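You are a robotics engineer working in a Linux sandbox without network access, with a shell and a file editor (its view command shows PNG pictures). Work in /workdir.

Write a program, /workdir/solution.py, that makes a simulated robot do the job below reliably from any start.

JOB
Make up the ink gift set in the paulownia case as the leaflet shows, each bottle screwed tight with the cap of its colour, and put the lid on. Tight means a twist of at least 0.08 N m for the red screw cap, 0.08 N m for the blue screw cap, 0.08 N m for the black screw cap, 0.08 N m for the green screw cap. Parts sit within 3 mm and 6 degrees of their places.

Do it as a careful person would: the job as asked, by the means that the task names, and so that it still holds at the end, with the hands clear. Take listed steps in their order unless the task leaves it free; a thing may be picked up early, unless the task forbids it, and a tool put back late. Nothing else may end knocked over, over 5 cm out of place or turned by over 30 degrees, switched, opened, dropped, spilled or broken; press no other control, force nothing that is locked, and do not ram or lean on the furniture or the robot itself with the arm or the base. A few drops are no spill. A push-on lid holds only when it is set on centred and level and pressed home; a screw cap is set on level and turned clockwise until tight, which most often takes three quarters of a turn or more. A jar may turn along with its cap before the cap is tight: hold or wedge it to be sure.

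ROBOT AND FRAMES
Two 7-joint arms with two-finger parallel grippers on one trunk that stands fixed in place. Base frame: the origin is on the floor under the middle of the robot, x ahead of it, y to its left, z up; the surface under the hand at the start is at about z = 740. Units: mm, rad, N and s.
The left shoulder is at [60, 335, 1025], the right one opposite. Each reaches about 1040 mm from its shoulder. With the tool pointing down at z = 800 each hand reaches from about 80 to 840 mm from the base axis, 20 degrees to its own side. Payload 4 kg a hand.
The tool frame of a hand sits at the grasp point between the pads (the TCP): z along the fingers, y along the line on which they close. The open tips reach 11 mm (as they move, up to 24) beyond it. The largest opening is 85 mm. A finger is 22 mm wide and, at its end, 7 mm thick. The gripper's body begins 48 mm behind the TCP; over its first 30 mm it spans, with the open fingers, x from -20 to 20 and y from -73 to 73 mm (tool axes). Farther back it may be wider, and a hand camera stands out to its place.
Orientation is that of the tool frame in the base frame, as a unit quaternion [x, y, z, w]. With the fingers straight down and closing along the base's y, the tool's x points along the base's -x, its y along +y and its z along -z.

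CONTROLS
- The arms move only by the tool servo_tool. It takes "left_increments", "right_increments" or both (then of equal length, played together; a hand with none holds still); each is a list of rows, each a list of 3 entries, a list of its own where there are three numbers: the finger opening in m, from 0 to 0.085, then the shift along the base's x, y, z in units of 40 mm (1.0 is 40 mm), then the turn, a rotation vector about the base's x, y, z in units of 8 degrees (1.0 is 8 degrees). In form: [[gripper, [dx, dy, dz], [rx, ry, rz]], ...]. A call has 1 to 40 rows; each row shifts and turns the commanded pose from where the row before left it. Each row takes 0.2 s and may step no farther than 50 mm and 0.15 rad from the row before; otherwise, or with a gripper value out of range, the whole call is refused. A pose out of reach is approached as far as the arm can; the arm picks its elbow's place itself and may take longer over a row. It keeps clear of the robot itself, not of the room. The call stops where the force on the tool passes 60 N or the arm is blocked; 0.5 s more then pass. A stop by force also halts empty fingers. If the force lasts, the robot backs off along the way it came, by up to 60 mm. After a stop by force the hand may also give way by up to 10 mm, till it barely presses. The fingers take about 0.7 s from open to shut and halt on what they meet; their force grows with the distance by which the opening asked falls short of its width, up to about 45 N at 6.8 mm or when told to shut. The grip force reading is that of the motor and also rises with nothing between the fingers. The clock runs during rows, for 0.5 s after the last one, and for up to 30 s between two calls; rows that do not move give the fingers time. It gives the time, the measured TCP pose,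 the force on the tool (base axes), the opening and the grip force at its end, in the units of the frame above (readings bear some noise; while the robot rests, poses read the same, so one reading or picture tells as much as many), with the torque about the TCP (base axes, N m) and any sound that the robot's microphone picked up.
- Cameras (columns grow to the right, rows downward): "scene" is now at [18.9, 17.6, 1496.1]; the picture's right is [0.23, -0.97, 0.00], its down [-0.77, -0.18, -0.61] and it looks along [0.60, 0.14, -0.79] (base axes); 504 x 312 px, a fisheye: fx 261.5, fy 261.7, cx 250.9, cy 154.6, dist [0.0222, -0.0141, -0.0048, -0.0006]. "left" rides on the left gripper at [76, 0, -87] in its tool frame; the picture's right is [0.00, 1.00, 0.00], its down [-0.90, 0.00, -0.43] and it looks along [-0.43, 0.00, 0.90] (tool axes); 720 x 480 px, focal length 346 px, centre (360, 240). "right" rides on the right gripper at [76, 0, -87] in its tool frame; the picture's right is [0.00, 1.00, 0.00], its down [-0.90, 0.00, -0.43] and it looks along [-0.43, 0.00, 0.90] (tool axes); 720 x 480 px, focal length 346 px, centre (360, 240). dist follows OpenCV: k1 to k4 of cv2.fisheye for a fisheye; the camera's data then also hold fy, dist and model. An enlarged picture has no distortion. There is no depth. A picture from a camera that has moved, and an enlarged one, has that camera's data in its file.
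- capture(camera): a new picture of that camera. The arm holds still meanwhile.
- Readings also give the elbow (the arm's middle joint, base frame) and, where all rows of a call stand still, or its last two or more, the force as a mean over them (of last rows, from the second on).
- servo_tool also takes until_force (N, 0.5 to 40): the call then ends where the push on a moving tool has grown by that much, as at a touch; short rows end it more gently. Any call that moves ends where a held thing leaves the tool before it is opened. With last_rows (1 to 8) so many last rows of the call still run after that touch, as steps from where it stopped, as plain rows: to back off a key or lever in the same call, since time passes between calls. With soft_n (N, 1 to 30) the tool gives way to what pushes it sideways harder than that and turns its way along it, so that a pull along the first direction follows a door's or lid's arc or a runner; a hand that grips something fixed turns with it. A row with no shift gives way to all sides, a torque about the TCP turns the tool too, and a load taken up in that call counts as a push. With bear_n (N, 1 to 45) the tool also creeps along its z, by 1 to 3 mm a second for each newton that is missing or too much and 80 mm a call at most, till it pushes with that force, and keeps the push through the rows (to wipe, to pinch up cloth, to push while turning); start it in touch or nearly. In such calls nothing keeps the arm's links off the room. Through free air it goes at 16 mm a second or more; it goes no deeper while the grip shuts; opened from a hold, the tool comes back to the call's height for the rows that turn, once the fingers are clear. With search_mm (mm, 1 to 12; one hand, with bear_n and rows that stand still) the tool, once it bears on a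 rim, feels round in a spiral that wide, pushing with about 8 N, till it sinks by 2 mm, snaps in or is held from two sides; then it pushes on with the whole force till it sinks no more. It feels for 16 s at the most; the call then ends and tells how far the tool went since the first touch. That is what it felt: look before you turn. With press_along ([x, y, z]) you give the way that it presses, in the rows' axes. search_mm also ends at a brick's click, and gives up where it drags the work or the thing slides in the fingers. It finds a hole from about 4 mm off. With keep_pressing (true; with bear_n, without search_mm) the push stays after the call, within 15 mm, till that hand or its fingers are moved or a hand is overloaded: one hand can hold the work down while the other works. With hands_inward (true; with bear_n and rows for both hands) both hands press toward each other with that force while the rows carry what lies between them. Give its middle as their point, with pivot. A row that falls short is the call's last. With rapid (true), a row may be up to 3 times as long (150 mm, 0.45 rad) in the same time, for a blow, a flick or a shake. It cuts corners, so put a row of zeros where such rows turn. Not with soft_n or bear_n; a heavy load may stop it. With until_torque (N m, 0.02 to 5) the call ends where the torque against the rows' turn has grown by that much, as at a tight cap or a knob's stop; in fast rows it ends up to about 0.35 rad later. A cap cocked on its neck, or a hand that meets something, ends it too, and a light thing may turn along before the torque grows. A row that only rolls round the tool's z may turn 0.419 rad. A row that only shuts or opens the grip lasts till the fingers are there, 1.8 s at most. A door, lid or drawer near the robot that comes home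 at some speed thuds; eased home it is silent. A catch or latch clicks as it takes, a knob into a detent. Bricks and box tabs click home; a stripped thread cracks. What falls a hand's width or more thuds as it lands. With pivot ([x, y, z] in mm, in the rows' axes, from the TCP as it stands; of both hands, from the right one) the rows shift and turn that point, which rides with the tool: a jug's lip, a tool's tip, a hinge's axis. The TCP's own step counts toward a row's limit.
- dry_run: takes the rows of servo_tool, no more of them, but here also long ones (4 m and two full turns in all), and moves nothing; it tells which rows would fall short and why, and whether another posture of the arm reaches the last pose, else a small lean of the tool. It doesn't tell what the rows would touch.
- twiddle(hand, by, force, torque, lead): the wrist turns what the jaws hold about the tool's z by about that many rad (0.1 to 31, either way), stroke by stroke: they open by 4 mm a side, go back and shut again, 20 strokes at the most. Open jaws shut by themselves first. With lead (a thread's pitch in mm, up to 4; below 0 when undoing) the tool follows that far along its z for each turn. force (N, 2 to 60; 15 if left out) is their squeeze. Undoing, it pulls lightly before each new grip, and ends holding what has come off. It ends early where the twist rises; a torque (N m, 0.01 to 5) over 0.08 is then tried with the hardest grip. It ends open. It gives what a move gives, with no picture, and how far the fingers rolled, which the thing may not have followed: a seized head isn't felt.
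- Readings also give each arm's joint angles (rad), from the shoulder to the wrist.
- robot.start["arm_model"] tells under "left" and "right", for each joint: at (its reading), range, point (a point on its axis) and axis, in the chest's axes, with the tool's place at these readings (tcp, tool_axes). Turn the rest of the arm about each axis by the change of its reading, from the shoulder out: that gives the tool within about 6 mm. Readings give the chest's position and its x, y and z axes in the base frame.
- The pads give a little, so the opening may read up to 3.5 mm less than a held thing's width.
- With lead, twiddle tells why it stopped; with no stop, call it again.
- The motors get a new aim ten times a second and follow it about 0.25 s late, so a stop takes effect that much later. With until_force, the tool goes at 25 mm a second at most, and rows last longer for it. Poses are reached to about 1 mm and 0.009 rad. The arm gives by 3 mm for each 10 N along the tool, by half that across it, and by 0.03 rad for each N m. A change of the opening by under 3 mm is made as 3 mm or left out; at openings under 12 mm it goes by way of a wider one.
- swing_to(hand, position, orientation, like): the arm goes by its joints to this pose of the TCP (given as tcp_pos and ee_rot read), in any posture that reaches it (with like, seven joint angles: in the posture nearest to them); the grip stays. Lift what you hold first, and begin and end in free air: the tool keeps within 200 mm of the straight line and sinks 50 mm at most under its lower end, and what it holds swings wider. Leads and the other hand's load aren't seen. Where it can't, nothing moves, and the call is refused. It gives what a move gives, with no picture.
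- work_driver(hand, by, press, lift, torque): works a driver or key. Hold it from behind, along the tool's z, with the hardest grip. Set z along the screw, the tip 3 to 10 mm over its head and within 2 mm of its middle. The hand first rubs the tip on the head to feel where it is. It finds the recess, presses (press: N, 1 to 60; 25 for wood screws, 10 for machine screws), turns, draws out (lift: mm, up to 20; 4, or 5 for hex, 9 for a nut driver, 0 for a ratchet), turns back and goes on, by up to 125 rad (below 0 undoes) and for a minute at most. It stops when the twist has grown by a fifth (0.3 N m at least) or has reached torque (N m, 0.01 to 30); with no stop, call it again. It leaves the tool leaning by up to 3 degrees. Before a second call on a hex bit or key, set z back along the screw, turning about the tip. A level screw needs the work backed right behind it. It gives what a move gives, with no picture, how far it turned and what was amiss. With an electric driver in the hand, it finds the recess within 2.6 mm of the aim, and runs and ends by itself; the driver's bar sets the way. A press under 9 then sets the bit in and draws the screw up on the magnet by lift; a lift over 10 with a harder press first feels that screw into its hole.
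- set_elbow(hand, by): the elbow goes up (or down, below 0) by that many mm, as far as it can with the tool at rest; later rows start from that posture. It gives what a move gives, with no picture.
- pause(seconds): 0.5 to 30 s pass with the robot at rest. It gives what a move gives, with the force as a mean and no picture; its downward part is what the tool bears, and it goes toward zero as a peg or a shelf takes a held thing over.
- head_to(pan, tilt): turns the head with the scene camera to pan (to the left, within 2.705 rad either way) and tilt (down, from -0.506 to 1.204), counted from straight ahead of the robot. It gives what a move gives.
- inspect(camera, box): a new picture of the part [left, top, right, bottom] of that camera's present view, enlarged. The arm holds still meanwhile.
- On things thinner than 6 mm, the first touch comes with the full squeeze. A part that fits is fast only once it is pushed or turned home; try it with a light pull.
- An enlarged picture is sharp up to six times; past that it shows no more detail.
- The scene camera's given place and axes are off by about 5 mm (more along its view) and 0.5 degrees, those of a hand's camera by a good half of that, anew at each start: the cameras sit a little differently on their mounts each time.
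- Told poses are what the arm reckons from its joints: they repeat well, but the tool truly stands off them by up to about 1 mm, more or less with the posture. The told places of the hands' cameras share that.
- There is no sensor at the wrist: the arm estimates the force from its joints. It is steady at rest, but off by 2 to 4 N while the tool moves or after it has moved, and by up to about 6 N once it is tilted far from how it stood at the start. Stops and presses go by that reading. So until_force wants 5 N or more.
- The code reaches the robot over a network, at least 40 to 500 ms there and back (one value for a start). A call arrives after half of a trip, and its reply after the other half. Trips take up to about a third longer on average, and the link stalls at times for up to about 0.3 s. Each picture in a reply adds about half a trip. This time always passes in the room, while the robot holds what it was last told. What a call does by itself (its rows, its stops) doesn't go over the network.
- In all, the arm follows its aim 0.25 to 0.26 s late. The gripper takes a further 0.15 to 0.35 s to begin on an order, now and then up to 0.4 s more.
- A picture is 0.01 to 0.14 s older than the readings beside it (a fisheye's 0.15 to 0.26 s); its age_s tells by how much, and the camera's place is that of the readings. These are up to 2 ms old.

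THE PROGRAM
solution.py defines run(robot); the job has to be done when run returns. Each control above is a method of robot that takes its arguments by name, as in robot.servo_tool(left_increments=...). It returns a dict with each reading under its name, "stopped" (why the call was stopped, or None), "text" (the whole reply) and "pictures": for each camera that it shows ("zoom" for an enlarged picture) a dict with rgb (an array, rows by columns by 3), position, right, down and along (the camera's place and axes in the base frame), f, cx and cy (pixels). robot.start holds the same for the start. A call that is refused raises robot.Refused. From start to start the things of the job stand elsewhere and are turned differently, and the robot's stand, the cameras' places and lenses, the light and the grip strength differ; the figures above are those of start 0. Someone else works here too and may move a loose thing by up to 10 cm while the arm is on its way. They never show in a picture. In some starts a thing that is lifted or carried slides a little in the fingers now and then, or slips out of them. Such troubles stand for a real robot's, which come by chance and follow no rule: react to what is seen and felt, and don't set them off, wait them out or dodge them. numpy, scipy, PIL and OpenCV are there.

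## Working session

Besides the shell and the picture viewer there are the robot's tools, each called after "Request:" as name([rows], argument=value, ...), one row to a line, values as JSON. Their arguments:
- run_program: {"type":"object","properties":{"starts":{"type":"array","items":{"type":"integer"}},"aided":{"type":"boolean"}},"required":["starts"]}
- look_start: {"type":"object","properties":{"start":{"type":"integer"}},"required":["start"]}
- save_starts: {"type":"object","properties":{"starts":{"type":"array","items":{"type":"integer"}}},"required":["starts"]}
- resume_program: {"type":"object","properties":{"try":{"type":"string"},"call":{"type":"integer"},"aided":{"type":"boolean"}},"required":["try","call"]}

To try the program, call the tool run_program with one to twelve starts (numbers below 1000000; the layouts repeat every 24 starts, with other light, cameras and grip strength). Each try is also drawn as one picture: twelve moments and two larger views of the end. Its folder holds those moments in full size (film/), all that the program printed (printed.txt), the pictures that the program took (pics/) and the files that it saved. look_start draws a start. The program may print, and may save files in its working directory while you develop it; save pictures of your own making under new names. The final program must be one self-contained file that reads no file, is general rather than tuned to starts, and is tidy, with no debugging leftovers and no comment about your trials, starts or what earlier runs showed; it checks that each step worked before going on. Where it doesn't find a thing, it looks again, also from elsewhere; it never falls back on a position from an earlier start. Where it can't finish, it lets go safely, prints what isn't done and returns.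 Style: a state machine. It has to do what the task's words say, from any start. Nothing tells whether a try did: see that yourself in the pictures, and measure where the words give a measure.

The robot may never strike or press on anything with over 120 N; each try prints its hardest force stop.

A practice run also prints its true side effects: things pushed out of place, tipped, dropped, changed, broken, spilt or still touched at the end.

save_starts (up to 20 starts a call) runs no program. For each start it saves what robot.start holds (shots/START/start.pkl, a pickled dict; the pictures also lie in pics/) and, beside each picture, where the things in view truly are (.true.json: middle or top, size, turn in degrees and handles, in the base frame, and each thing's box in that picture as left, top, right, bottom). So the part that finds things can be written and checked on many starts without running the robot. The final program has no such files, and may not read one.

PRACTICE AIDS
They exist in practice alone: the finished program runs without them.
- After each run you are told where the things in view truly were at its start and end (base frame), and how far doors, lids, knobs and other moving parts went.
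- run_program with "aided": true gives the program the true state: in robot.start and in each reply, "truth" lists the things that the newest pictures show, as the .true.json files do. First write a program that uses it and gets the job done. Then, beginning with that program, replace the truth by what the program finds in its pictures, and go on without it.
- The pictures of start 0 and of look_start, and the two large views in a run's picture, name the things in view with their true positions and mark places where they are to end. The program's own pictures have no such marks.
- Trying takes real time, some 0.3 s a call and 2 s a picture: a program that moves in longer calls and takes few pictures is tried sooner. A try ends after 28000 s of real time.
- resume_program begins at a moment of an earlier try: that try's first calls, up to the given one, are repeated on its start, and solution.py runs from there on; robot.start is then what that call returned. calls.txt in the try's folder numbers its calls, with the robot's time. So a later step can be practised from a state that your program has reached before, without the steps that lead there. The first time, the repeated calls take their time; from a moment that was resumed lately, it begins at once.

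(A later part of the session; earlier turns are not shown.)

```bash
cd /workdir; cat src/50_hand.py src/40_scene.py
```

```text
# ---------------------------------------------------------------- the arms

DOWN = frame(rotvec=(0, np.pi, 0))
WRIST = np.array([0.0, 0.0, -309.4])
UPPER_ARM, FOREARM, REACH = 420.8, 314.4, 722.0
ELBOW_PLAY = 0.35
STROKE = 346 * DEG
PARK = np.array([340.0, 480.0, 1040.0])
ROW_SHIFT, ROW_TURN, CALL_ROWS = 44.0, 0.14, 40


def pointing_down(position, yaw):
    """A tool pose with the fingers down; at yaw 0 the camera is on the robot's side."""
    return upright(*position, yaw) @ DOWN


def heading(tool):
    return yaw_of(tool @ DOWN)


def lean_of(tool):
    """The rotation vector that leans the tool out of the vertical."""
    return rotvec_of(tool @ inverse(pointing_down((0, 0, 0), heading(tool))))


def between(start, end, share):
    pose = frame(rotvec=share * rotvec_of(end @ inverse(start))) @ start
    pose[:3, 3] = start[:3, 3] + share * (end[:3, 3] - start[:3, 3])
    return pose


def paced(poses, pace, turn=ROW_TURN):
    """One pose for each row along a path, starting and ending gently."""
    costs = [max(norm(b[:3, 3] - a[:3, 3]) / pace, norm(rotvec_of(b @ inverse(a))) / turn, 1e-6)
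             for a, b in zip(poses, poses[1:])]
    marks = np.r_[0, np.cumsum(costs)]
    ease = 0.35 if pace > 12 else 1.0
    for count in itertools.count(1):
        rank = np.minimum(np.arange(count), np.arange(count)[::-1])
        steps = np.minimum(1.0, ease * (rank + 1))
        if steps.sum() >= marks[-1]:
            break
    spots = np.interp(np.cumsum(steps) / steps.sum() * marks[-1], marks, np.arange(len(poses)))
    legs = np.minimum(spots.astype(int), len(poses) - 2)
    return [between(poses[leg], poses[leg + 1], spot - leg) for leg, spot in zip(legs, spots)]


class Slip(Exception):
    """What the hand held has left the fingers."""


class Blocked(Exception):
    """A move through what should be free air was stopped."""


class CaseMoved(Exception):
    """The case isn't where it was."""


class Hand:
    """One arm with its gripper and camera."""

    def __init__(self, robot, name):
        self.robot, self.name = robot, name
        self.side = 1 if name == "left" else -1
        self.shoulder = np.array([60.0, 335.0 * self.side, 1025.0])
        self.camera_error = np.eye(4)
        self.read(robot.start)
        self.aim, self.grip, self.width = self.pose.copy(), 85.0, 0.0
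        self.loaded = self.parked = False
        self.other = None

    def read(self, reply):
        turn = Rotation.from_quat(reply[self.name + "_ee_rot"]).as_rotvec()
        self.pose = frame(reply[self.name + "_tcp_pos"], turn)
        self.opening = reply[self.name + "_opening"]
        self.joints = reply[self.name + "_joint angles"]
        self.elbow = np.array(reply[self.name + "_elbow"])

    def solids(self):
        """The hand, the forearm and the upper arm as (shape, pose)."""
        solids = [(hand_shape(self.opening), self.pose)]
        for end in (carry(self.pose, WRIST), self.shoulder):
            turn = Rotation.align_vectors([end - self.elbow], [UP])[0].as_rotvec()
            solids.append((Shape().cylinder(65, (-60, norm(end - self.elbow) + 50)), frame(self.elbow, turn)))
        return solids

    def overreach(self, tool):
        """By how much the wrist would lie beyond the stretched arm."""
        return norm(carry(tool, WRIST) - self.shoulder) - REACH

    def inward(self, point):
        return unit((self.shoulder - point) * (1, 1, 0))

    def pulled_in(self, tool):
        """The pose, moved toward the shoulder as far as the reach demands."""
        for _ in range(4):
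            tool = shifted(tool, self.inward(carry(tool, WRIST)) * max(0.0, self.overreach(tool)))
        return tool

    def bearing(self, tool):
        away = -self.inward(carry(tool, WRIST))
        return np.arctan2(away[1], away[0])

    def posture(self, tool):
        """The joint angles that reach the pose with the elbow on top."""
        away, bearing = carry(tool, WRIST) - self.shoulder, self.bearing(tool)
        elbow = np.arccos(np.clip((away @ away - UPPER_ARM ** 2 - FOREARM ** 2) / (2 * UPPER_ARM * FOREARM), -1, 1))
        lean = np.arccos(unit(away)[2]) - np.angle(UPPER_ARM + FOREARM * np.exp(1j * elbow))
        forearm = upright(0, 0, 0, bearing) @ frame(rotvec=(0, lean + elbow, 0))
        roll, bend, spin = Rotation.from_rotvec(rotvec_of(inverse(forearm) @ tool @ HALF_TURN)).as_euler("ZYZ")
        return np.array([-self.side * bearing, lean, 0, elbow, self.side * roll, bend, self.side * spin])

    def wound_heading(self, tool, last_joint):
        """The tool's heading, counted on from the side that the wrist is wound to."""
        expected = self.bearing(tool) + self.side * (np.pi - last_joint)
        return expected + wrap(heading(tool) - expected)

    def wound_back(self, tool):
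        """The heading from which the hand can turn clockwise the farthest, as seen from above."""
        return self.bearing(tool) + self.side * np.pi + STROKE / 2

    def room_clockwise(self):
        return self.wound_heading(self.aim, self.joints[6]) - self.wound_back(self.aim) + STROKE

    def take_in(self, reply):
        """Reads the reply to a move. Tells whether the move ran to its end."""
        stopped = reply["stopped"] or "stopped in row" in reply["text"]
        for hand in (self, self.other):
            hand.read(reply)
            if stopped:
                hand.aim = hand.pose.copy()
        if self.loaded and ("left the tool" in reply["text"] or self.opening < self.grip + 1.2):
            self.loaded = False
            raise Slip
        return not stopped

    def play(self, poses, **options):
        """Runs through the poses, a row for each. Tells whether all rows were run."""
        for first in range(0, len(poses), CALL_ROWS):
            rows = []
            for pose in poses[first:first + CALL_ROWS]:
                shift = np.round(pose[:3, 3] - self.aim[:3, 3], 1)
                turn = rotvec_of(pose @ inverse(self.aim))
                rows.append([self.grip / 1000, (shift / 40).tolist(), (turn / (8 * DEG)).tolist()])
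                self.aim = frame(self.aim[:3, 3] + shift, rotvec_of(pose))
            reply = self.robot.servo_tool(**{self.name + "_increments": rows}, **options)
            trace("play", self, len(rows), options, reply)
            if not self.take_in(reply):
                return False
        return True

    def swing(self, goal, last_joint=None):
        """Goes to the goal by the joints, and ends with the elbow on top."""
        like = self.posture(goal)
        if last_joint is not None:
            like[6] = np.clip(last_joint + wrap(like[6] - last_joint), -STROKE / 2, STROKE / 2)
        reply = self.robot.swing_to(hand=self.name, position=goal[:3, 3].tolist(), like=like.tolist(),
                                    orientation=Rotation.from_rotvec(rotvec_of(goal)).as_quat().tolist())
        trace("swing", self, reply)
        self.aim, self.parked = goal, False
        if not self.take_in(reply):
            raise Blocked

    def move(self, *poses, pace=ROW_SHIFT, rest=0, **options):
        path = paced([self.aim, *poses], pace)
        return self.play(path + path[-1:] * rest, **options)

    def move_exactly(self, goal, pace=12):
        """Moves through free air and corrects what is left of the error."""
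        self.move(goal, pace=pace, rest=2)
        for _ in range(2):
            shift, turn = self.pose[:3, 3] - goal[:3, 3], rotvec_of(self.pose @ inverse(goal))
            shift, turn = shift * (np.abs(shift) > 0.7), turn * (np.abs(turn) > 0.35 * DEG)
            if shift.any() or turn.any():
                self.aim = shifted(turned(goal, turn, goal[:3, 3]), shift)
                self.move(goal, pace=pace, rest=2)

    def make_up_error(self):
        """Lets the next move make up for how far the tool is sideways off its aim."""
        self.aim = shifted(self.pose, (self.aim[2, 3] - self.pose[2, 3]) * UP)

    def look(self):
        hiders = [(gripper_shape(self.opening), self.pose), *self.other.solids()[:0 if self.other.parked else 1]]
        return View(self.robot.capture(camera=self.name)["pictures"][self.name], self.camera_error, hiders)

    def close_on(self, width):
        """Shuts the fingers. Tells whether they hold a thing of that width."""
        self.width, self.grip = width, max(0.0, width - 7)
        self.play([self.aim])
        self.loaded = -3.5 < self.opening - width < 2.5
        return self.loaded

    def let_go(self, opening, retreat=25):
        self.grip, self.loaded = min(opening, 85.0), False
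        self.play([self.aim])
        self.move(self.aim @ frame((0, 0, -retreat)), pace=12)

    def route(self, goal, height):
        """Up to the height, across with the wrist kept within its range, and down to the goal."""
        yaws = self.wound_heading(self.aim, self.joints[6]), self.wound_heading(goal, self.posture(goal)[6])
        ends = [np.r_[pose[:2, 3], max(height, pose[2, 3])] for pose in (self.aim, goal)]
        leans = lean_of(self.aim), lean_of(goal)
        poses = []
        for share in np.linspace(0, 1, 25):
            place, yaw, lean = (a + share * (b - a) for a, b in (ends, yaws, leans))
            poses.append(self.pulled_in(turned(pointing_down(place, yaw), lean, place)))
        return [*poses, goal]

    def follow(self, route, pace=ROW_SHIFT):
        """Runs a route in legs. The elbow wanders as the wrist turns or leans, and is brought back on top."""
        self.parked = False
        winding = np.ptp(np.unwrap([heading(pose) - self.bearing(pose) for pose in route]))
        leaning = max(norm(lean_of(pose)) for pose in route)
        legs = np.array_split(route[:-1], 1 + int(winding / (95 * DEG) + 2.5 * leaning ** 2))
        for leg in legs:
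            through = self.move(*leg, pace=pace)
            if not through:
                break
            self.raise_elbow()
        if not (through and self.move(*route[-2:], pace=pace, rest=1)):
            self.move(shifted(self.aim, 25 * UP), pace=12)
            self.raise_elbow()
            raise Blocked

    def raise_elbow(self):
        if abs(self.joints[2]) > ELBOW_PLAY:
            with contextlib.suppress(self.robot.Refused):
                self.swing(self.pulled_in(shifted(self.aim, 50 * self.joints[2] ** 2 * UP)), self.joints[6])

    def park(self):
        if not self.parked:
            goal = pointing_down(PARK * (1, self.side, 1), self.side * 90 * DEG)
            self.follow(self.route(goal, TABLE + 150))
            self.parked = True


class Head:
    """The head with the scene camera."""

    EYE = np.array([20.0, 0.0, 1495.0])
    FOCAL, CENTRE = 261.0, np.array([252, 156])

    def __init__(self, robot, hands):
        self.robot, self.hands = robot, hands
        self.camera_error = np.eye(4)

    def look(self, point, span):
        """An enlarged picture that is about `span` wide at the point."""
        away = point - self.EYE
        self.robot.head_to(pan=float(np.arctan2(away[1], away[0])),
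                           tilt=float(min(np.arctan2(-away[2], norm(away[:2])), 1.2)))
        half = int(np.clip(self.FOCAL * np.arctan(span / 2 / norm(away)), 42, 150))
        box = np.r_[self.CENTRE - half, self.CENTRE + half].tolist()
        picture = self.robot.inspect(camera="scene", box=box)["pictures"]["zoom"]
        return View(picture, self.camera_error, [solid for hand in self.hands for solid in hand.solids()])


# ---------------------------------------------------------------- the scene

def level_slack(shift, degrees):
    """The slack of a thing that stands on its foot."""
    return slack((shift, shift, 0.8), (0.1, 0.1, degrees))


class Scene:
    """What is known of the things on the table."""

    def __init__(self):
        self.case = Thing("case", CASE, PALE)
        self.rack = Thing("divider rack", RACK, ("beech", *WALNUT))
        self.rest = Thing("pen rest", REST, WALNUT)
        self.leaflet = Thing("leaflet", LEAFLET, PALE)
        self.parts = parts_in_order()
        self.things = [self.case, self.rack, self.rest, self.leaflet, *self.parts]
        self.of_kind(PEN)[0].stand = self.rest

    def known(self, *left_out):
        return [thing for thing in self.things if thing.pose is not None and thing not in left_out]

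    def others(self, *left_out):
        """The things that may be in the way. Packed short dividers count as part of the case."""
        return [thing for thing in self.known(*left_out) if not (thing.packed and thing.kind is SHORT_DIVIDER)]

    def solids(self, *left_out):
        return [(thing.shape, thing.pose) for thing in self.others(*left_out)]

    def of_kind(self, *kinds):
        return [thing for kind in kinds for thing in self.things if thing.kind is kind]

    def move_case(self, pose):
        """Notes where the case now stands, with all that is packed in it."""
        self.case.pose = upright(*pose[:2, 3], TABLE, yaw_of(pose))
        for part in self.packed():
            part.pose = self.case.pose @ part.place

    def packed(self):
        return [part for part in self.parts if part.packed]

    def pack(self, part):
        part.packed = True
        self.case.kind = Kind(case_shape(sum(short.packed for short in self.of_kind(SHORT_DIVIDER))))
        self.case.colours = tuple({*self.case.colours, *part.colours})
        self.move_case(self.case.pose)

    def alike(self, thing):
        """The other things that have any of this one's colours, as solids."""
        return [(other.shape, other.pose) for other in self.known(thing) if {*other.colours} & {*thing.colours}]

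    def candidates(self, thing, maps):
        """Places where the colours and the outline suggest the thing, as (view, merit, pose)."""
        return [(table_map.view, merit, pose) for table_map in maps for merit, pose
                in table_map.search(thing.shape.hull(), thing.colours, thing.kind.yaws(), self.alike(thing))[:3]]

    def locate(self, thing, maps):
        """Looks for a thing that stands on the table. Notes where, and tells whether it is there."""
        play = level_slack(9, 3 * thing.kind.sides)
        finds = []
        for view, merit, rough in self.candidates(thing, maps):
            for yaw in np.arange(0, 90, 22.5 if thing.kind is BOTTLE else 90) * DEG:
                pose, share = fit(thing.shape, rough @ upright(0, 0, 0, yaw), [view], play,
                                  others=self.solids(thing))
                finds.append((merit * share ** 3, merit, share, pose))
        trace("locate", thing, sorted(finds, key=lambda find: -find[0]))
        finds = [find for find in finds if find[1] * find[2] > 0.12 and find[2] > 0.48]
        if finds:
            thing.pose = max(finds, key=lambda find: find[0])[3]
        return bool(finds)

    def locate_case(self, maps):
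        """Looks for the case after it was moved, with all that is packed in it."""
        former = self.case.pose
        for part in self.packed():
            part.pose = None
        found = self.locate(self.case, maps)
        self.move_case(min((self.case.pose, self.case.pose @ HALF_TURN),
                           key=lambda pose: abs(yaw_of(inverse(former) @ pose))))
        return found

    def spot(self, thing, maps):
        """Looks anywhere for a patch that could be the thing, however it lies."""
        finds = Silhouette(thing, maps, self.known(thing)).best_poses(self.case.position, 650)
        trace("note", "spot", *[float(merit) for merit, _ in finds], *[pose for _, pose in finds[:1]])
        if finds:
            thing.pose = finds[0][1]
        return bool(finds)

    def examine(self, thing, maps):
        """Finds how a thing lies, near where it is expected, from views of it from several sides."""
        shape, others, views = thing.shape, self.solids(thing), [table_map.view for table_map in maps]
        silhouette, finds = Silhouette(thing, maps, self.known(thing)), []
        play = slack(4, np.minimum(4 / silhouette.levers / DEG, 12))
        rough = silhouette.best_poses(thing.position, 220)
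        for _, pose in rough[:1]:
            rough += silhouette.best_poses(carry(pose, shape.middle()), 40)
        for merit, pose in rough:
            if thing.kind is PEN:
                pose, share = tell_nib(views, pose), merit
            else:
                for _ in range(2):
                    pose, share = fit(shape, pose, views, play, pose @ frame(shape.middle()), others)
            weight = weight_of(shape, pose, share, views, others)
            trace("examine", thing, views, pose, share, weight, others, merit)
            finds.append((merit + weight / 80, share, pose))
        _, share, pose = max(finds, key=lambda find: find[0], default=(0, 0, None))
        if share > 0.45:
            thing.pose = pose @ UPSIDE_DOWN if thing.kind in DIVIDERS and pose[2, 2] < 0 else pose
        return share > 0.45

    def refine(self, thing, view, play, guess=None):
        """Measures a thing anew near where it is expected. Tells whether it is there."""
        guess = thing.pose if guess is None else guess
        if thing.kind is PEN:
            (pose, share), least = glint_fit(view, guess, play * (0, 1, 0, 0, 0, 1)), 0.04
        else:
            pose, share = fit(thing.shape, guess, [view], play, frame(carry(guess, thing.shape.middle())),
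                              self.solids(thing))
            least = 0.6 if tilt_of(guess) < FALLEN else 0.45
        trace("refine", thing, view, guess, pose, share, self.solids(thing))
        if share > least:
            thing.pose = pose
        return share > least

    def survey(self, maps):
        """Finds what stands on the table, the large things first. Gives those that it found."""
        found = [thing for thing in self.of_kind(LID, RACK, BED, REST)
                 if not thing.packed and self.locate(thing, maps)]
        if self.rack in found:
            found += self.fill_rack([table_map.view for table_map in maps])
        if self.leaflet.pose is None:
            self.find_leaflet(maps)
        return found + [thing for thing in self.of_kind(BOTTLE, CUP, CAP)
                        if not thing.packed and self.locate(thing, maps)]

    def find_leaflet(self, maps):
        """It stands behind the case; elsewhere the floor along the table's edges looks like its foot."""
        foot = dataclasses.replace(self.leaflet, kind=LEAFLET_FOOT)
        finds = [find for find in self.candidates(foot, maps)
                 if norm(find[2][:3, 3] - self.case.position - (350, 0, 0)) < 400]
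        if finds:
            pose = max(finds, key=lambda find: find[1])[2]
            self.leaflet.pose = pose if pose[0, 1] > 0 else pose @ HALF_TURN

    def orient(self, thing, views):
        """Settles which way round a nearly symmetric thing stands.

        Taken the wrong way round, it may also have been fitted too far along its length.
        """
        others, play, fits = self.solids(thing), level_slack(1.5, 1) * (11, 1, 1, 1, 1, 1), []
        for turn in (np.eye(4), HALF_TURN):
            pose, share = fit(thing.shape, thing.pose @ turn, views, play, others=others)
            fits.append((pose, weight_of(thing.shape, pose, share, views, others)))
        trace("orient", thing, fits)
        thing.pose = max(fits, key=lambda result: result[1])[0]

    def fill_rack(self, views):
        """Notes the dividers that stand in the slots of the rack, and gives them."""
        slots = [frame((0, 30, 8)), *(upright(x, -14, 8, 90 * DEG) for x in (-90, -30, 30, 90))]
        waiting = [(part, slot) for part, slot in zip(self.of_kind(*DIVIDERS), slots) if not part.packed]

        def share(part, pose):
            return fit(part.shape, pose, views, level_slack(3, 1), others=[(RACK.shape, self.rack.pose)])[1]

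        self.rack.pose = max((self.rack.pose, self.rack.pose @ HALF_TURN),
                             key=lambda rack: sum(share(part, rack @ slot) for part, slot in waiting))
        for part, slot in waiting:
            part.pose = self.rack.pose @ slot
        trace("note", "slots", *[float(share(part, part.pose)) for part, _ in waiting])
        return [part for part, _ in waiting]
```

```bash
cd /workdir; sed -n 290,372p src/70_job.py; cat dev/x_cfg.py; cat dev/x_drop.py
```

```text
                trace("note", "on pen", inverse(tool) @ hand.pose, hand.force, hand.opening)
                self.hold = inverse(hand.pose) @ self.target @ frame((along, 0, 0))
                hand.move(shifted(hand.aim, 15 * UP), pace=5)
                return State.INSERT
            hand.move(shifted(trial, 22 * UP), pace=6, rest=1)
        hand.let_go(16)
        return State.CHECK

    def pack(self):
        self.scene.pack(self.part)
        return State.CHOOSE

    # ------------------------------------------------------------ states: the caps

    def screw(self):
        """Turns the cap as far as the wrist goes, pressing it down lightly.

        It is tight once the twist stops the hand twice running, or the pads slide down on it.
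        """
        hand, signs = self.hand, 0
        self.bear(7)
        axis = (hand.aim @ self.hold)[:2, 3]
        while signs < 2 and hand.room_clockwise() > 0.3:
            depth = hand.pose[2, 3] - hand.aim[2, 3]
            if depth < 5:
                hand.move(shifted(hand.aim, np.r_[axis - (hand.aim @ self.hold)[:2, 3], depth - 7]), pace=4, rest=2)
            level = hand.pose[2, 3]
            free = hand.play(self.helix(min(0.6, hand.room_clockwise() - 0.1)), until_torque=TWIST)
            slid = level - hand.pose[2, 3] > 1.3
            signs = 2 if slid else 0 if free else signs + 1
            trace("turn", free, level - hand.pose[2, 3], hand, signs)
        self.tight = self.tight + 1 if signs == 2 else 0
        self.bear(0)
        return State.RELEASE

    def brace(self):
        """One hand, leaning out of the other's way, holds the case down by a far corner."""
        worker = self.hands[int(self.part.place[0, 3] > 0)] if self.part.place[0, 3] else self.hand
        holder = worker.other
        corner = self.scene.case.pose @ upright(-118 * holder.side, 44, RIM, (1 - holder.side) * np.pi / 2)
        tool = corner @ DOWN @ frame(rotvec=(0, -35 * DEG, 0)) @ frame((-11, 0, -finger_reach(0)))
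        self.hand, holder.grip = worker, 0.0
        holder.follow(holder.route(shifted(tool, 25 * UP), TABLE + 130))
        holder.move_exactly(shifted(tool, 5 * UP))
        holder.move(shifted(tool, -6 * UP + holder.inward(tool[:3, 3])), pace=4)
        holder.play([holder.aim] * 5, bear_n=14, press_along=[0, 0, -1], keep_pressing=True)
        trace("note", "braced", holder.pose[:3, 3] - tool[:3, 3], holder.force)
        self.holder = holder
        if abs(holder.pose[2, 3] - tool[2, 3]) > 5:
            self.use(worker)
        return State.CHECK

    def regrip(self):
        """Winds the wrist back and takes the cap anew."""
        yaw = np.pi if self.tight else self.hand.wound_back(pointing_down(self.part.position, 0))
        return State.SCREW if self.take_cap(yaw) else State.EXAMINE

    def unscrew(self):
        """Takes off a cap that has jammed before it was down."""
        hand = self.hand
        if not self.take_cap(hand.wound_back(pointing_down(self.part.position, 0)) - 340 * DEG):
            return State.CHECK
        hand.play(self.helix(-330 * DEG))
        hand.move(shifted(hand.aim, 25 * UP), pace=5)
        self.tight = 0
        self.use(hand)
        return State.STAGE

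    # ------------------------------------------------------------ states: mishaps and the end

    def search(self):
        """Looks for the part all over the table with the head: on its foot, or lying anyhow."""
        print(f"The {self.part.name} isn't seen where it was expected.")
        self.use(None)
        maps = self.overview()
        standing = self.stand() in self.scene.survey(maps)
        if not (standing and self.visits[State.SEARCH] % 2) and self.scene.spot(self.stand(), maps):
            return State.EXAMINE
        return State.FIND if standing else State.SWEEP

    def sweep(self):
        """Looks for the part all over the table with the hands' cameras."""
        for table_map in self.tour():
# practice only: lets each short divider fall over the row of cells, turned anyhow
SEED = 11; PENOK = True
CHANCE = lambda name: 0
WANT = lambda name: 'divider' in name
_align0 = Job.align; _fell = set()
def _align(job):
    if job.part.kind is not SHORT_DIVIDER or job.part.name in _fell: return _align0(job)
    _fell.add(job.part.name); rng, hand = _S['rng'], job.hand
    goal = job.tool_at(68); back = rng.uniform(0, 1)
    goal = turned(shifted(goal, (-25 * back, rng.uniform(-25, 25), 0)), UP * -hand.side * back * 60 * DEG, goal[:3, 3])
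    job.travel(goal); hand.loaded = False; hand.grip = 16; hand.play([hand.aim] * 3); hand.robot.pause(seconds=1)
    raise Slip
Job.align = _align
Job.search = lambda job: _skip(job) if job.visits[State.SEARCH] > 2 else _search0(job)
Job.examine = lambda job: _skip(job) if job.visits[State.EXAMINE] > 6 else _examine0(job)

# practice only: opens the fingers on the way, to stand in for a slip
_follow0 = Hand.follow; _dropped = collections.Counter()
def _follow1(hand, route, pace=ROW_SHIFT):
    job = _S.get('job')
    if 'rng' not in _S: _S['rng'] = np.random.default_rng(int(abs(hand.robot.start['left_tcp_pos'][0]) * 10) + SEED)
    rng = _S['rng']
    if not (hand.loaded and not _dropped[job.part.name]): return _follow0(hand, route, pace)
    _dropped[job.part.name] += 1
    if rng.random() >= CHANCE(job.part.name): return _follow0(hand, route, pace)
    up = len(paced([hand.aim, route[0]], pace)) - 1
    poses = paced([hand.aim, *route[:-1]], pace); poses += poses[-1:] * 3
    k = min(int(rng.integers(max(up - 1, 0), len(poses) - 4)), 36); rows = []
    for i, pose in enumerate(poses[:k + 3]):
        shift = np.round(pose[:3, 3] - hand.aim[:3, 3], 1); turn = rotvec_of(pose @ inverse(hand.aim))
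        rows.append([(hand.grip if i < k else hand.width + 9) / 1000, (shift / 40).tolist(), (turn / (8 * DEG)).tolist()])
        hand.aim = frame(hand.aim[:3, 3] + shift, rotvec_of(pose))
    hand.loaded = False; hand.grip = hand.width + 9
    r = hand.robot.servo_tool(**{hand.name + '_increments': rows}); hand.take_in(r); trace('text', r)
    raise Slip
Hand.follow = _follow1
_skipped = set()
def _choose(job):
    job.visits.clear(); job.tight = 0
    job.part = next((p for p in job.scene.parts if not p.packed and p.name not in _skipped and WANT(p.name)), None)
    return State.FIND if job.part else State.FINISH
Job.choose = _choose
def _skip(job):
    _say('   SKIPPED'); _skipped.add(job.part.name)
    if job.hold is not None: job.set_down()
    return State.CHOOSE
_finish0, _search0, _examine0 = Job.finish, Job.search, Job.examine
Job.finish = lambda job: _skip(job) if job.part else _finish0(job)
Job.search = lambda job: _skip(job) if job.visits[State.SEARCH] > 1 or job.part.kind is PEN and not PENOK else _search0(job)
Job.examine = lambda job: _skip(job) if job.visits[State.EXAMINE] > 4 else _examine0(job)
Job.sweep = _skip
SEED = 1; PENOK = True
```

```bash
cd /workdir; ls runs | tail -8; ls runs/035*start25* | head -20; grep -n "" runs/035*start25*/log.txt | sed -n 1,10p | cut -c1-250; cat dev/cells.py; cat dev/t_pluck.py
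```

```text
034_start26
034_start27
034_start28
034_start29
035_start25
035_start26
035_start28
035_start29
calls.txt
d001_refine.jpg
d002_refine.jpg
d003_anchor.jpg
d004_inhand.jpg
d005_inhand.jpg
d006_inhand.jpg
d007_inhand.jpg
d008_inhand.jpg
d009_inhand.jpg
d010_anchor.jpg
d011_inhand.jpg
d012_inhand.jpg
d013_inhand.jpg
d014_inhand.jpg
d015_anchor.jpg
d016_inhand.jpg
d017_inhand.jpg
d018_inhand.jpg
d019_inhand.jpg
1:== SURVEY  call 0 t 0
2:   locate case 0.76/0.70 [551.4 -54.1] 0.42/0.45 [862.9 74.4] T:[123.4 6.93 9.69] yaw 151.0 tilt 0
3:   orient 146.87 268.54
4:== CALIBRATE  call 7 t 15
5:   calibrated [-0.68 1.19 3.79 0.12 -0.39 -0.18] [549.4 -49.9 739.5 -0.01 0.02 -89.9] 0.99
6:   calibrated [2.22 0.12 -2.00 0.15 -0.02 -0.06] [549.9 -50.4 739.5 -0.01 0.02 -89.8] 0.98
7:   head 0.98
8:   locate lid 0.75/0.92 [726.2 -389.5] 0.42/0.49 [855.8 82.5] T:[-1.80 -0.55 -0.07] yaw 179.7 tilt 0
9:   locate divider rack 0.79/0.86 [697.5 177.4] 0.66/0.88 [698.3 177.4] T:[-30.5 1.43 -14.6] yaw -179.5 tilt 0
10:   locate pen bed 0.81/0.83 [580.1 -364.6] 0.65/0.60 [578.6 -328.7] T:[-0.92 -0.60 -0.06] yaw -179.7 tilt 0
# cells.py RUNPREFIX: compact story of each dropped short divider
import sys,re,glob,os
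for r in sorted(glob.glob(f'/workdir/runs/{sys.argv[1]}*')):
    out={}; part=''; on=False; first=False
    for l in open(r+'/log.txt'):
        m=re.match(r'== (\w+) (.*) ?call (\d+)',l); n=[float(x) for x in re.findall(r'-?\d+\.?\d*',l)]
        if m:
            if m[2].strip()!=part: on=False
            part=m[2].strip(); on|=m[1]=='EXAMINE' and 'short' in part; first=m[1]=='EXAMINE'
            t={'EXAMINE':'\n      E@'+m[3],'SEARCH':'SEARCH','FIND':'f','NUDGE':'N','HAND_OVER':'H','STAGE':'S','INSERT':'I','CHECK':'C','PRESS':'P','TIP':'TIP'}.get(m[1])
        elif 'examine ' in l and first: first=False; t=re.sub(r'.*examine (\S+) (\S+) \S+ (\[.*?\]) (tilt \d+) (T:\[.*?\]).*',r'\2 \4 \5',l.strip())
        elif ' grasp ' in l: t='g'
        elif 'NOT TAKEN' in l: t='x(open %.0f short %.0f)'%(n[0],n[6])
        elif ' closed ' in l: t='got(%.0f)'%n[6]
        elif ' nudge ' in l: t='pushed'
        elif 'SKIPPED' in l: t='SKIPPED'
        elif 'SLIP' in l: t='SLIP'
        else: t=None
        if t and on: out.setdefault(part,[]).append(t)
    for p,t in out.items():
        s=' '.join(t).split('\n'); print(r[-7:],p[-1],'FAIL' if 'SKIPPED' in t else 'ok',' |'.join(x.strip() for x in s[:1+int(sys.argv[2])]))
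exec(open('/workdir/dev/t_cells.py').read().split("if __name__")[0])
X=[(r,s,t) for r,c,s,t,st in cases(sys.argv[1])]; s=scene_from(pickle.load(open('dev/s73.pkl','rb'))); X.append(('73',s,s.parts[2]))
def one(i):
    run,s,t=X[i]
    for o in s.of_kind(SHORT_DIVIDER):
        if o is not t and not o.packed: o.pose=None
    t0=time.time(); h=min(job.hands,key=lambda h:norm(h.shoulder-t.position)); g=plan_pluck(s,h,t,2)
    if g is None: return run[-2:],t.name[-1],None
    return run[-2:],t.name[-1],'w %.0f bite %.0f gap %.1f lean %.0f tip z %.1f'%(g.width,g.depth,clearance(hand_shape(g.width+8),g.tool,s.others(t)),norm(lean_of(g.tool))/DEG,carry(g.tool,np.array([0,0,finger_reach(g.width)]))[2]-TABLE),'%.0f s'%(time.time()-t0)
for r in pmap(one,range(len(X))): print(*r)
```

```bash
cd /workdir; awk '/call 445/,/call 560/' runs/035_start25/log.txt | grep -v "play\|swing" | cut -c1-260 | head -70
```

```text
== EXAMINE short divider 3 call 445 t 1126
   TRUTH short divider [413.0, 21.0, 764.0] -93.00 90
   TRUTH short divider [529.0, -28.0, 760.0] -180.00 0
   TRUTH short divider [413.0, -116.0, 742.0] -118.00 90
   TRUTH short divider [681.0, 86.0, 763.0] -2.00 0
   examine 6.76 0.89 271 [426.1 -123.2 741.9] tilt 91 T:[-0.18 -0.14 -0.23] yaw 179.5 tilt 90 d154
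   examine 6.72 0.88 269 [426.1 -123.2 741.9] tilt 91 T:[-0.18 -0.14 -0.23] yaw 179.5 tilt 90 d155
   examine 6.69 0.89 271 [426.1 -123.2 741.9] tilt 91 T:[-0.18 -0.14 -0.23] yaw -0.4 tilt 90 d156
   examine 6.63 0.92 305 [399.6 -109.0 741.8] tilt 90 T:[-0.16 -0.07 -0.15] yaw -179.8 tilt 90 d157
   examine 5.31 0.89 271 [426.1 -123.2 741.9] tilt 91 T:[-0.18 -0.14 -0.23] yaw 179.6 tilt 90 d158
   examine 5.15 0.92 305 [399.6 -109.0 741.8] tilt 90 T:[-0.16 -0.07 -0.16] yaw 0.2 tilt 90 d159
   examine 6.76 0.88 269 [426.1 -123.2 741.9] tilt 91 T:[-0.18 -0.14 -0.23] yaw 179.5 tilt 90 d160
   examine 6.75 0.88 270 [426.0 -123.2 741.9] tilt 91 T:[-0.19 -0.14 -0.23] yaw 179.6 tilt 90 d161
   examine 6.68 0.88 269 [426.1 -123.2 741.9] tilt 91 T:[-0.18 -0.14 -0.23] yaw -0.5 tilt 90 d162
   examine 6.63 0.92 305 [399.6 -109.0 741.8] tilt 90 T:[-0.16 -0.07 -0.15] yaw -179.8 tilt 90 d163
   examine 5.29 0.88 270 [426.1 -123.2 741.9] tilt 91 T:[-0.18 -0.14 -0.23] yaw -0.4 tilt 90 d164
   examine 5.12 0.92 305 [399.6 -109.0 741.8] tilt 90 T:[-0.16 -0.07 -0.15] yaw 0.2 tilt 90 d165
== GRASP short divider 3 call 464 t 1162
   grasp right [419.0 -119.4 763.3] 151.85 [0.00 -18.0 0.00] False
   refine [0.35 -0.41 -0.92 -0.01 -0.16 -0.00] 0.97 T:[-0.82 0.64 -0.56] yaw -179.9 tilt 90 d166
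   NOT TAKEN 56.50 [-1.00 -2.00 2.00] [0.51 -0.50 0.16 -0.20 -0.02 0.09]
== EXAMINE short divider 3 call 474 t 1212
   TRUTH short divider [413.0, 21.0, 764.0] -93.00 90
   TRUTH short divider [529.0, -28.0, 760.0] -180.00 0
   TRUTH short divider [413.0, -116.0, 742.0] -118.00 90
   TRUTH short divider [681.0, 86.0, 763.0] -2.00 0
   examine 5.42 0.85 241 [426.0 -122.9 742.6] tilt 91 T:[-0.24 0.19 0.29] yaw -0.1 tilt 90 d167
   examine 5.39 0.84 239 [426.0 -122.9 742.6] tilt 91 T:[-0.24 0.18 0.31] yaw -0.2 tilt 90 d168
   examine 5.35 0.84 239 [426.0 -122.9 742.6] tilt 91 T:[-0.24 0.18 0.31] yaw 179.8 tilt 90 d169
   examine 5.29 0.84 237 [426.0 -122.9 742.6] tilt 91 T:[-0.24 0.19 0.32] yaw 179.8 tilt 90 d170
   examine 3.92 0.85 241 [426.0 -122.9 742.6] tilt 91 T:[-0.24 0.19 0.30] yaw 179.9 tilt 90 d171
   examine 3.85 0.89 269 [399.5 -108.8 742.3] tilt 90 T:[-0.30 0.12 0.38] yaw -0.0 tilt 90 d172
   examine 5.41 0.85 241 [426.0 -122.9 742.6] tilt 91 T:[-0.24 0.19 0.30] yaw -0.1 tilt 90 d173
   examine 5.38 0.85 241 [426.0 -122.9 742.6] tilt 91 T:[-0.24 0.20 0.30] yaw -0.1 tilt 90 d174
   examine 5.35 0.84 239 [426.0 -122.9 742.6] tilt 91 T:[-0.23 0.20 0.30] yaw 179.9 tilt 90 d175
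   examine 5.29 0.85 241 [426.0 -122.9 742.6] tilt 91 T:[-0.24 0.18 0.31] yaw 179.8 tilt 90 d176
   examine 3.94 0.85 241 [426.0 -122.9 742.6] tilt 91 T:[-0.24 0.20 0.30] yaw 179.9 tilt 90 d177
   examine 3.83 0.78 177 [400.4 -109.1 746.9] tilt 103 T:[0.21 0.01 1.38] yaw 178.1 tilt 90 d178
== GRASP short divider 3 call 488 t 1236
   grasp right [418.9 -119.1 763.6] 151.76 [-0.00 -18.0 0.00] False
   refine [-0.19 -0.47 -0.36 -0.00 0.26 0.01] 0.97 T:[-0.61 0.25 -0.19] yaw 179.9 tilt 90 d179
   NOT TAKEN 56.50 [1.40 -1.50 2.40] [0.22 -0.32 0.07 -0.05 0.03 -0.26]
== SEARCH short divider 3 call 498 t 1287
   locate lid 0.75/0.90 [726.2 -389.5] 0.37/0.38 [698.9 -308.0] T:[-1.84 -0.53 -0.10] yaw 179.7 tilt 0
   locate divider rack 0.80/0.91 [696.8 175.3] 0.68/0.95 [698.1 175.4] T:[15.8 89.3 -14.6] yaw 90.7 tilt 0
   locate pen bed 0.81/0.86 [580.1 -364.7] 0.65/0.59 [578.6 -328.0] T:[-0.95 -0.74 -0.06] yaw -179.7 tilt 0
   locate pen rest 0.44/0.97 [677.3 -140.6] 0.44/0.97 [675.7 -141.2] T:[-2.67 9.39 -8.00] yaw -179.6 tilt 88
   slots 0.52 0.58 0.85
   locate red bottle 0.62/0.67 [508.8 182.2] 0.62/0.66 [509.6 181.6] T:[-0.22 0.19 -0.05] yaw -92.0 tilt 0
   locate blue bottle 0.58/0.73 [573.7 325.0] 0.58/0.70 [572.3 325.5] T:[0.67 0.05 -0.05] yaw 3.1 tilt 0
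   locate black bottle 0.54/0.69 [431.4 421.9] 0.54/0.57 [430.5 422.5] T:[-1.59 -0.14 -0.06] yaw 175.5 tilt 0
   locate green bottle 0.53/0.70 [692.3 401.3] 0.53/0.66 [691.6 401.1] T:[0.33 0.27 -0.08] yaw -89.9 tilt 0
   locate cup 0.43/0.66 [371.9 -119.9] 0.43/0.62 [371.3 -120.4] T:[2.89 -0.94 -0.29] yaw 15.0 tilt 0
   locate red cap 0.86/0.98 [426.5 -62.3] 0.85/0.98 [427.5 -61.7] T:[-1.52 -1.26 -0.26] yaw 61.0 tilt 0
   locate blue cap 0.89/0.98 [465.4 -275.5] 0.86/0.98 [464.0 -275.8] T:[0.38 -0.46 -0.28] yaw 73.0 tilt 0
   locate black cap 0.62/0.94 [472.7 -418.8] 0.26/0.75 [647.0 -297.1] T:[-1.34 -0.79 -0.26] yaw -140.0 tilt 0
   locate green cap 0.81/0.98 [474.7 -358.1] 0.10/0.49 [553.4 -101.7] T:[0.75 59.9 -0.28] yaw -140.0 tilt 0
== FIND short divider 3 call 507 t 1302
   refine [1.65 -8.54 -0.01 0.00 0.00 -0.04] 0.74 T:[2.59 51.0 -0.11] yaw 0.7 tilt 0 d180
== GRASP short divider 3 call 510 t 1322
   grasp left [683.6 137.0 785.8] 178.69 [-0.00 0.00 0.00] True
   refine [4.43 1.54 -0.21 -0.00 -0.00 0.13] 0.38 T:[7.06 52.4 -0.32] yaw 0.8 tilt 0 d181
== NUDGE short divider 3 call 513 t 1328
== GRASP short divider 3 call 513 t 1328
   grasp left [683.6 137.0 785.8] 178.69 [-0.00 0.00 0.00] True
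   refine [4.34 1.50 -0.20 -0.00 -0.00 0.26] 0.38 T:[6.96 52.4 -0.31] yaw 1.0 tilt 0 d182
== SEARCH short divider 3 call 516 t 1331
   locate lid 0.76/0.91 [726.1 -389.4] 0.36/0.39 [699.1 -308.6] T:[-1.88 -0.45 -0.09] yaw 179.7 tilt 0
   locate divider rack 0.69/0.91 [696.8 175.3] 0.59/0.95 [698.0 175.2] T:[15.8 89.3 -14.6] yaw 90.7 tilt 0
   locate pen bed 0.81/0.83 [580.0 -364.7] 0.65/0.59 [579.0 -339.3] T:[-0.96 -0.71 -0.07] yaw -179.7 tilt 0
```

```bash
cd /workdir; awk '/call 117/,/call 262/' runs/035_start29/log.txt | grep -v "play\|swing\|locate" | cut -c1-200 | awk '/examine/{n++; if(n>3)next} !/examine/{n=0} {print}' | head -90; sed -n '/class Silhouette/,/^def /p' src/35_colours.py
```

```text
== EXAMINE short divider 1 call 117 t 205
   TRUTH short divider [532.0, 201.0, 764.0] -123.00 90
   TRUTH short divider [672.0, 429.0, 763.0] -5.00 0
   TRUTH short divider [667.0, 369.0, 763.0] -5.00 0
   TRUTH short divider [662.0, 309.0, 763.0] -5.00 0
   examine 6.41 0.83 220 [519.3 208.4 762.9] tilt 90 T:[-0.03 -0.70 -1.09] yaw -130.8 tilt 90 d039
   examine 6.28 0.77 185 [544.6 192.2 763.1] tilt 90 T:[-0.01 -0.71 -0.97] yaw -48.6 tilt 90 d040
   examine 6.28 0.83 219 [519.3 208.4 762.9] tilt 90 T:[-0.03 -0.70 -1.08] yaw 49.3 tilt 90 d041
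== GRASP short divider 1 call 133 t 231
   grasp left [537.0 208.3 797.7] -122.56 [-0.00 0.00 0.00] False
   refine [-0.28 0.27 0.26 -0.10 -0.09 -0.01] 0.89 T:[-0.04 -1.19 -1.12] yaw -130.9 tilt 90 d049
   closed 30.40 [0.20 0.30 5.20] [-0.47 -0.22 1.92 0.05 0.15 0.08]
== STAGE short divider 1 call 143 t 281
   staged [351.2 -59.6 755.6 100.9 7.63 81.1] [2.10 2.00 5.90]
== EXAMINE short divider 1 call 148 t 293
   TRUTH short divider [366.0, -65.0, 742.0] -119.00 90
   TRUTH short divider [672.0, 429.0, 763.0] -5.00 0
   TRUTH short divider [667.0, 369.0, 763.0] -5.00 0
   TRUTH short divider [662.0, 309.0, 763.0] -5.00 0
   examine 6.56 0.84 268 [379.1 -72.7 741.0] tilt 91 T:[0.08 -0.30 -1.15] yaw -0.4 tilt 90 d050
   examine 6.56 0.85 285 [379.2 -72.6 740.8] tilt 90 T:[0.11 -0.18 -1.31] yaw -179.9 tilt 90 d051
   examine 6.55 0.85 285 [379.2 -72.6 740.8] tilt 90 T:[0.10 -0.19 -1.29] yaw -0.0 tilt 90 d052
== GRASP short divider 1 call 170 t 331
   grasp right [366.0 -65.4 760.1] 150.60 [-0.00 0.00 -0.00] False
   refine [-0.15 -0.10 2.59 0.00 0.04 0.00] 0.21 T:[56.2 20.3 -1.27] yaw -178.5 tilt 90 d062
== SEARCH short divider 1 call 176 t 371
   slots 0.20 0.90 0.90 0.92
== FIND short divider 1 call 186 t 387
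   refine [1.71 -8.99 0.02 0.00 -0.00 0.01] 0.74 T:[6.26 50.5 -0.10] yaw -0.1 tilt 0 d063
== GRASP short divider 1 call 189 t 402
   grasp left [678.3 479.5 785.8] 174.93 [-0.01 0.00 -0.00] True
   refine [2.44 2.09 -0.07 0.00 0.00 0.21] 0.37 T:[8.88 52.4 -0.17] yaw 0.1 tilt 0 d064
== NUDGE short divider 1 call 193 t 409
== GRASP short divider 1 call 193 t 409
   grasp left [678.3 479.5 785.8] 174.93 [-0.01 0.00 -0.00] True
   refine [1.01 2.08 -0.05 0.00 -0.00 0.26] 0.38 T:[7.45 52.5 -0.15] yaw 0.2 tilt 0 d065
== SEARCH short divider 1 call 196 t 412
   slots 0.20 0.95 0.90 0.92
   spot 3.08 3.04 2.91 2.67 2.41 [686.9 316.4 778.8 106.0 104.5 50.5]
== EXAMINE short divider 1 call 205 t 424
   TRUTH short divider [312.0, -87.0, 742.0] -121.00 90
   TRUTH short divider [672.0, 429.0, 763.0] -5.00 0
   TRUTH short divider [667.0, 369.0, 763.0] -5.00 0
   TRUTH short divider [662.0, 309.0, 763.0] -5.00 0
   examine 3.45 0.57 32 [717.5 382.9 775.4] tilt 168 T:[47.3 14.1 -2.29] yaw -84.3 tilt 0 d066
   examine 3.28 0.59 44 [719.2 401.2 775.4] tilt 167 T:[43.8 -27.6 -2.25] yaw -84.8 tilt 0 d067
   examine 3.00 0.57 36 [711.2 386.8 746.0] tilt 13 T:[47.5 17.8 -2.40] yaw -90.3 tilt 0 d068
== GRASP short divider 1 call 221 t 471
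   grasp left [718.2 376.8 783.5] -95.21 [10.7 -0.63 -0.00] True
   refine [-0.42 1.96 -0.39 -0.01 0.08 0.37] 0.57 T:[44.6 7.77 -2.33] yaw 90.2 tilt 0 d076
== EXAMINE short divider 1 call 227 t 514
   TRUTH short divider [312.0, -87.0, 742.0] -121.00 90
   TRUTH short divider [672.0, 429.0, 763.0] -5.00 0
   TRUTH short divider [667.0, 369.0, 763.0] -5.00 0
   TRUTH short divider [662.0, 309.0, 763.0] -5.00 0
   examine 2.95 0.55 30 [721.0 484.0 790.1] tilt 173 T:[48.9 53.1 12.2] yaw -87.5 tilt 0 d077
   examine 2.66 0.53 20 [719.6 469.1 760.5] tilt 3 T:[47.7 40.9 12.5] yaw 90.0 tilt 0 d078
   examine 2.63 0.56 38 [720.5 479.0 759.8] tilt 4 T:[48.6 51.0 11.8] yaw -90.1 tilt 0 d079
== GRASP short divider 1 call 241 t 533
   grasp left [721.0 485.0 797.9] -95.09 [-0.16 -7.16 0.00] True
   refine [-1.15 0.65 0.16 -0.01 -0.00 -0.05] 0.77 T:[49.6 54.2 12.2] yaw -90.1 tilt 0 d085
   NOT TAKEN 0.00 [0.90 0.50 2.50] [-0.17 0.61 0.17 -0.24 0.07 0.12]
== SEARCH short divider 1 call 252 t 581
   SKIPPED
== CHOOSE short divider 1 call 252 t 581
== FIND short divider 2 call 252 t 581
   refine [0.57 -0.51 -0.03 -0.00 -0.00 0.15] 0.97 T:[0.52 -1.25 -0.09] yaw 0.0 tilt 0 d086
== GRASP short divider 2 call 257 t 592
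   grasp left [672.5 427.8 785.8] 175.03 [-0.01 0.00 0.00] True
   refine [0.27 0.11 -0.13 -0.00 -0.00 -0.27] 0.80 T:[0.80 -1.16 -0.21] yaw -0.2 tilt 0 d087
   closed 4.80 [1.50 0.00 1.40] [-0.35 0.49 -0.01 0.11 0.23 0.20]
== PRESENT short divider 2 call 264 t 603
   stopped in row 5 (left hand): the held thing left the tool; the commanded pose is now the measured one
   SLIP [621.5 450.9 812.3 0.09 -0.46 -10.3]
== EXAMINE short divider 2 call 265 t 604
   TRUTH short divider [312.0, -87.0, 742.0] -121.00 90
   TRUTH short divider [671.0, 428.0, 763.0] -5.00 0
   TRUTH short divider [667.0, 369.0, 763.0] -5.00 0
   TRUTH short divider [662.0, 309.0, 763.0] -5.00 0
   examine 4.90 0.85 190 [671.0 427.7 747.4] tilt 1 T:[0.10 -0.11 -0.56] yaw -0.4 tilt 0 d088
   examine 4.85 0.85 176 [671.0 428.1 777.3] tilt 179 T:[-0.05 -0.10 -0.66] yaw -175.8 tilt 0 d089
   examine 4.74 0.85 193 [671.0 427.7 747.4] tilt 1 T:[0.11 -0.10 -0.57] yaw -0.4 tilt 0 d090
== GRASP short divider 2 call 281 t 629
   grasp left [671.2 428.2 785.4] 174.64 [-0.73 -0.28 -0.00] True
   refine [0.39 -0.51 -0.13 0.00 -0.00 -0.01] 0.96 T:[0.43 -0.65 -0.69] yaw -0.4 tilt 0 d102
   closed 4.80 [0.70 0.30 2.40] [0.28 0.15 -0.53 -0.03 0.03 0.09]
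== PRESENT short divider 2 call 289 t 669
   rough 0.98
   anchor [3.73 -2.22 -0.59 -0.04 -0.01 0.14] 1.00 d103
   register [-0.40 0.20 -0.35 -0.01 -0.00 0.01] 0.99
class Silhouette:
    """Judges any pose of a thing by how it covers patches of its colours and rests on what is there."""

    def __init__(self, thing, maps, others):
        self.maps, self.middle, self.random = maps, thing.shape.middle(), np.random.default_rng(0)
        self.hull = thing.shape.hull() - self.middle
        sizes = np.ptp(self.hull, axis=0)
        self.levers = np.sqrt(sizes @ sizes - sizes ** 2) / 2
        self.relief = Relief([(other.shape, other.pose) for other in others])
        self.sights = unit(self.random.normal(size=(300, 3)))
        edges = [np.stack(thing.shape.edges(self.middle + 300 * sight)) for sight in self.sights]
        self.edges = np.stack([edge[:, np.arange(64 * edge.any()) * edge.shape[1] // 64] for edge in edges], 1)
        self.edges[0] -= self.middle
        self.faces = []
        for shape, colours in thing.kind.marks or [(thing.shape, None)]:
            colours = colours or thing.colours
            alike = [(piece, other.pose) for other in others
                     for piece, hues in ((other.shape, None), *other.kind.marks)
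                     if other.kind is LEAFLET or {*(hues or other.colours)} <= {*colours}]
            points, normals = surface_of(shape, 150, self.random)
            self.faces.append((points - self.middle, normals, [table_map.gain(colours, alike) for table_map in maps]))

    def merits(self, places, turns):
        """Near 1 for each view that a pose fits. Places are of the middle, and get lifted out of the table."""
        back = turns.inv().as_matrix()
        places[:, 2] = np.maximum(places[:, 2], TABLE - (self.hull @ back)[..., 2].min(1))
        merits, floating = 0, np.inf
        for points, normals, gains in self.faces:
            points = places[:, None] + points @ back
            gaps = self.relief.gaps(points)
            floating = np.minimum(floating, np.maximum(gaps.min(1), 0))
            for table_map, gain in zip(self.maps, gains):
                facing = np.abs(turns.apply(unit(table_map.view.eye - places), inverse=True) @ normals.T)
                merits += 2 * (facing * np.where(gaps > -4, table_map.behind(gain, points), -0.1)).mean(1)
        merits /= len(self.faces)
        if self.edges.size:
            edginess = sum(self.edginess(table_map.view, places, back) - 0.15 for table_map in self.maps)
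            merits += edginess * np.clip(2 + 5 * merits / len(self.maps), 0, 3)
        return merits - floating / 200

    def edginess(self, view, places, back):
        """For each pose, how clearly the view shows edges along those of the thing."""
        sights = (np.einsum("ijk,ik->ij", back, view.eye - places) @ self.sights.T).argmax(1)
        offsets, tangents = self.edges[:, sights] @ back
        pixels = view.project(places[:, None] + offsets)
        along = view.project(places[:, None] + offsets + tangents) - pixels
        return view.edginess(pixels, along[..., ::-1] * (1, -1)).mean(1)

    def seeds(self, near, radius, count):
        """Places on the lines of sight to the patches around a point."""
        places = []
        for table_map, gain in zip(self.maps, self.faces[-1][2]):
            spots = table_map.points[(gain > 0.3) & (norm(table_map.points[..., :2] - near[:2]) < radius)]
            if len(spots):
                spots = self.random.choice(spots, count // len(self.maps))
                rays = table_map.view.eye - spots
                places.append(spots + rays / rays[:, 2:] * self.random.uniform(-10, 70, (len(spots), 1)))
        return np.vstack([near + self.random.normal(0, 30, (count // 4, 3)), *places])

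    def climb(self, places, lying, level):
        """Climbs from the places to the best pose that lies that way, level or not. Gives merit and pose."""
        top = lying.apply(UP, inverse=True)
        turning = (np.abs(top) if level else 1) / self.levers
        turns = Rotation.from_rotvec(self.random.uniform(-np.pi, np.pi, (len(places), 1)) * UP) * lying
        merits = self.merits(places, turns)
        for step, climbers in zip(np.geomspace(10, 0.5, 30), np.geomspace(150, 4, 30).astype(int)):
            parents = np.repeat(np.argsort(-merits)[:climbers], 600 // climbers).reshape(climbers, -1)
            moves = self.random.normal(0, step, (*parents.shape, 6)) * self.random.integers(0, 2, (*parents.shape, 6))
            moves[:, 0] = 0
            places = (places[parents] + moves[..., :3]).reshape(-1, 3)
            turns = turns[parents.ravel()] * Rotation.from_rotvec(moves[..., 3:].reshape(-1, 3) * turning)
            leans = norm(turns.apply(top) - UP)
            merits = (self.merits(places, turns) - 0.3 * leans - (leans > 0.9)).reshape(parents.shape)
            best = merits.argmax(1) + np.arange(climbers) * parents.shape[1]
            places, turns, merits = places[best], turns[best], merits.max(1)
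        best = merits.argmax()
        return merits[best], frame(places[best], turns[best].as_rotvec()) @ frame(-self.middle)

    def best_poses(self, near, radius):
        """The best pose around a point for each side that the thing may lie on, as (merit, pose)."""
        finds = [self.climb(self.seeds(near, radius, 6000), Rotation.from_rotvec(np.array(tip) * 90 * DEG), level)
                 for tip in ((0, 0, 0), (1, 0, 0), (2, 0, 0), (3, 0, 0), (0, 1, 0)) for level in (True, False)]
        least = max(0.08, 0.6 * max(merit for merit, _ in finds))
        return sorted((find for find in finds if find[0] > least), key=lambda find: -find[0])


def glint_fit(view, pose, play):
```

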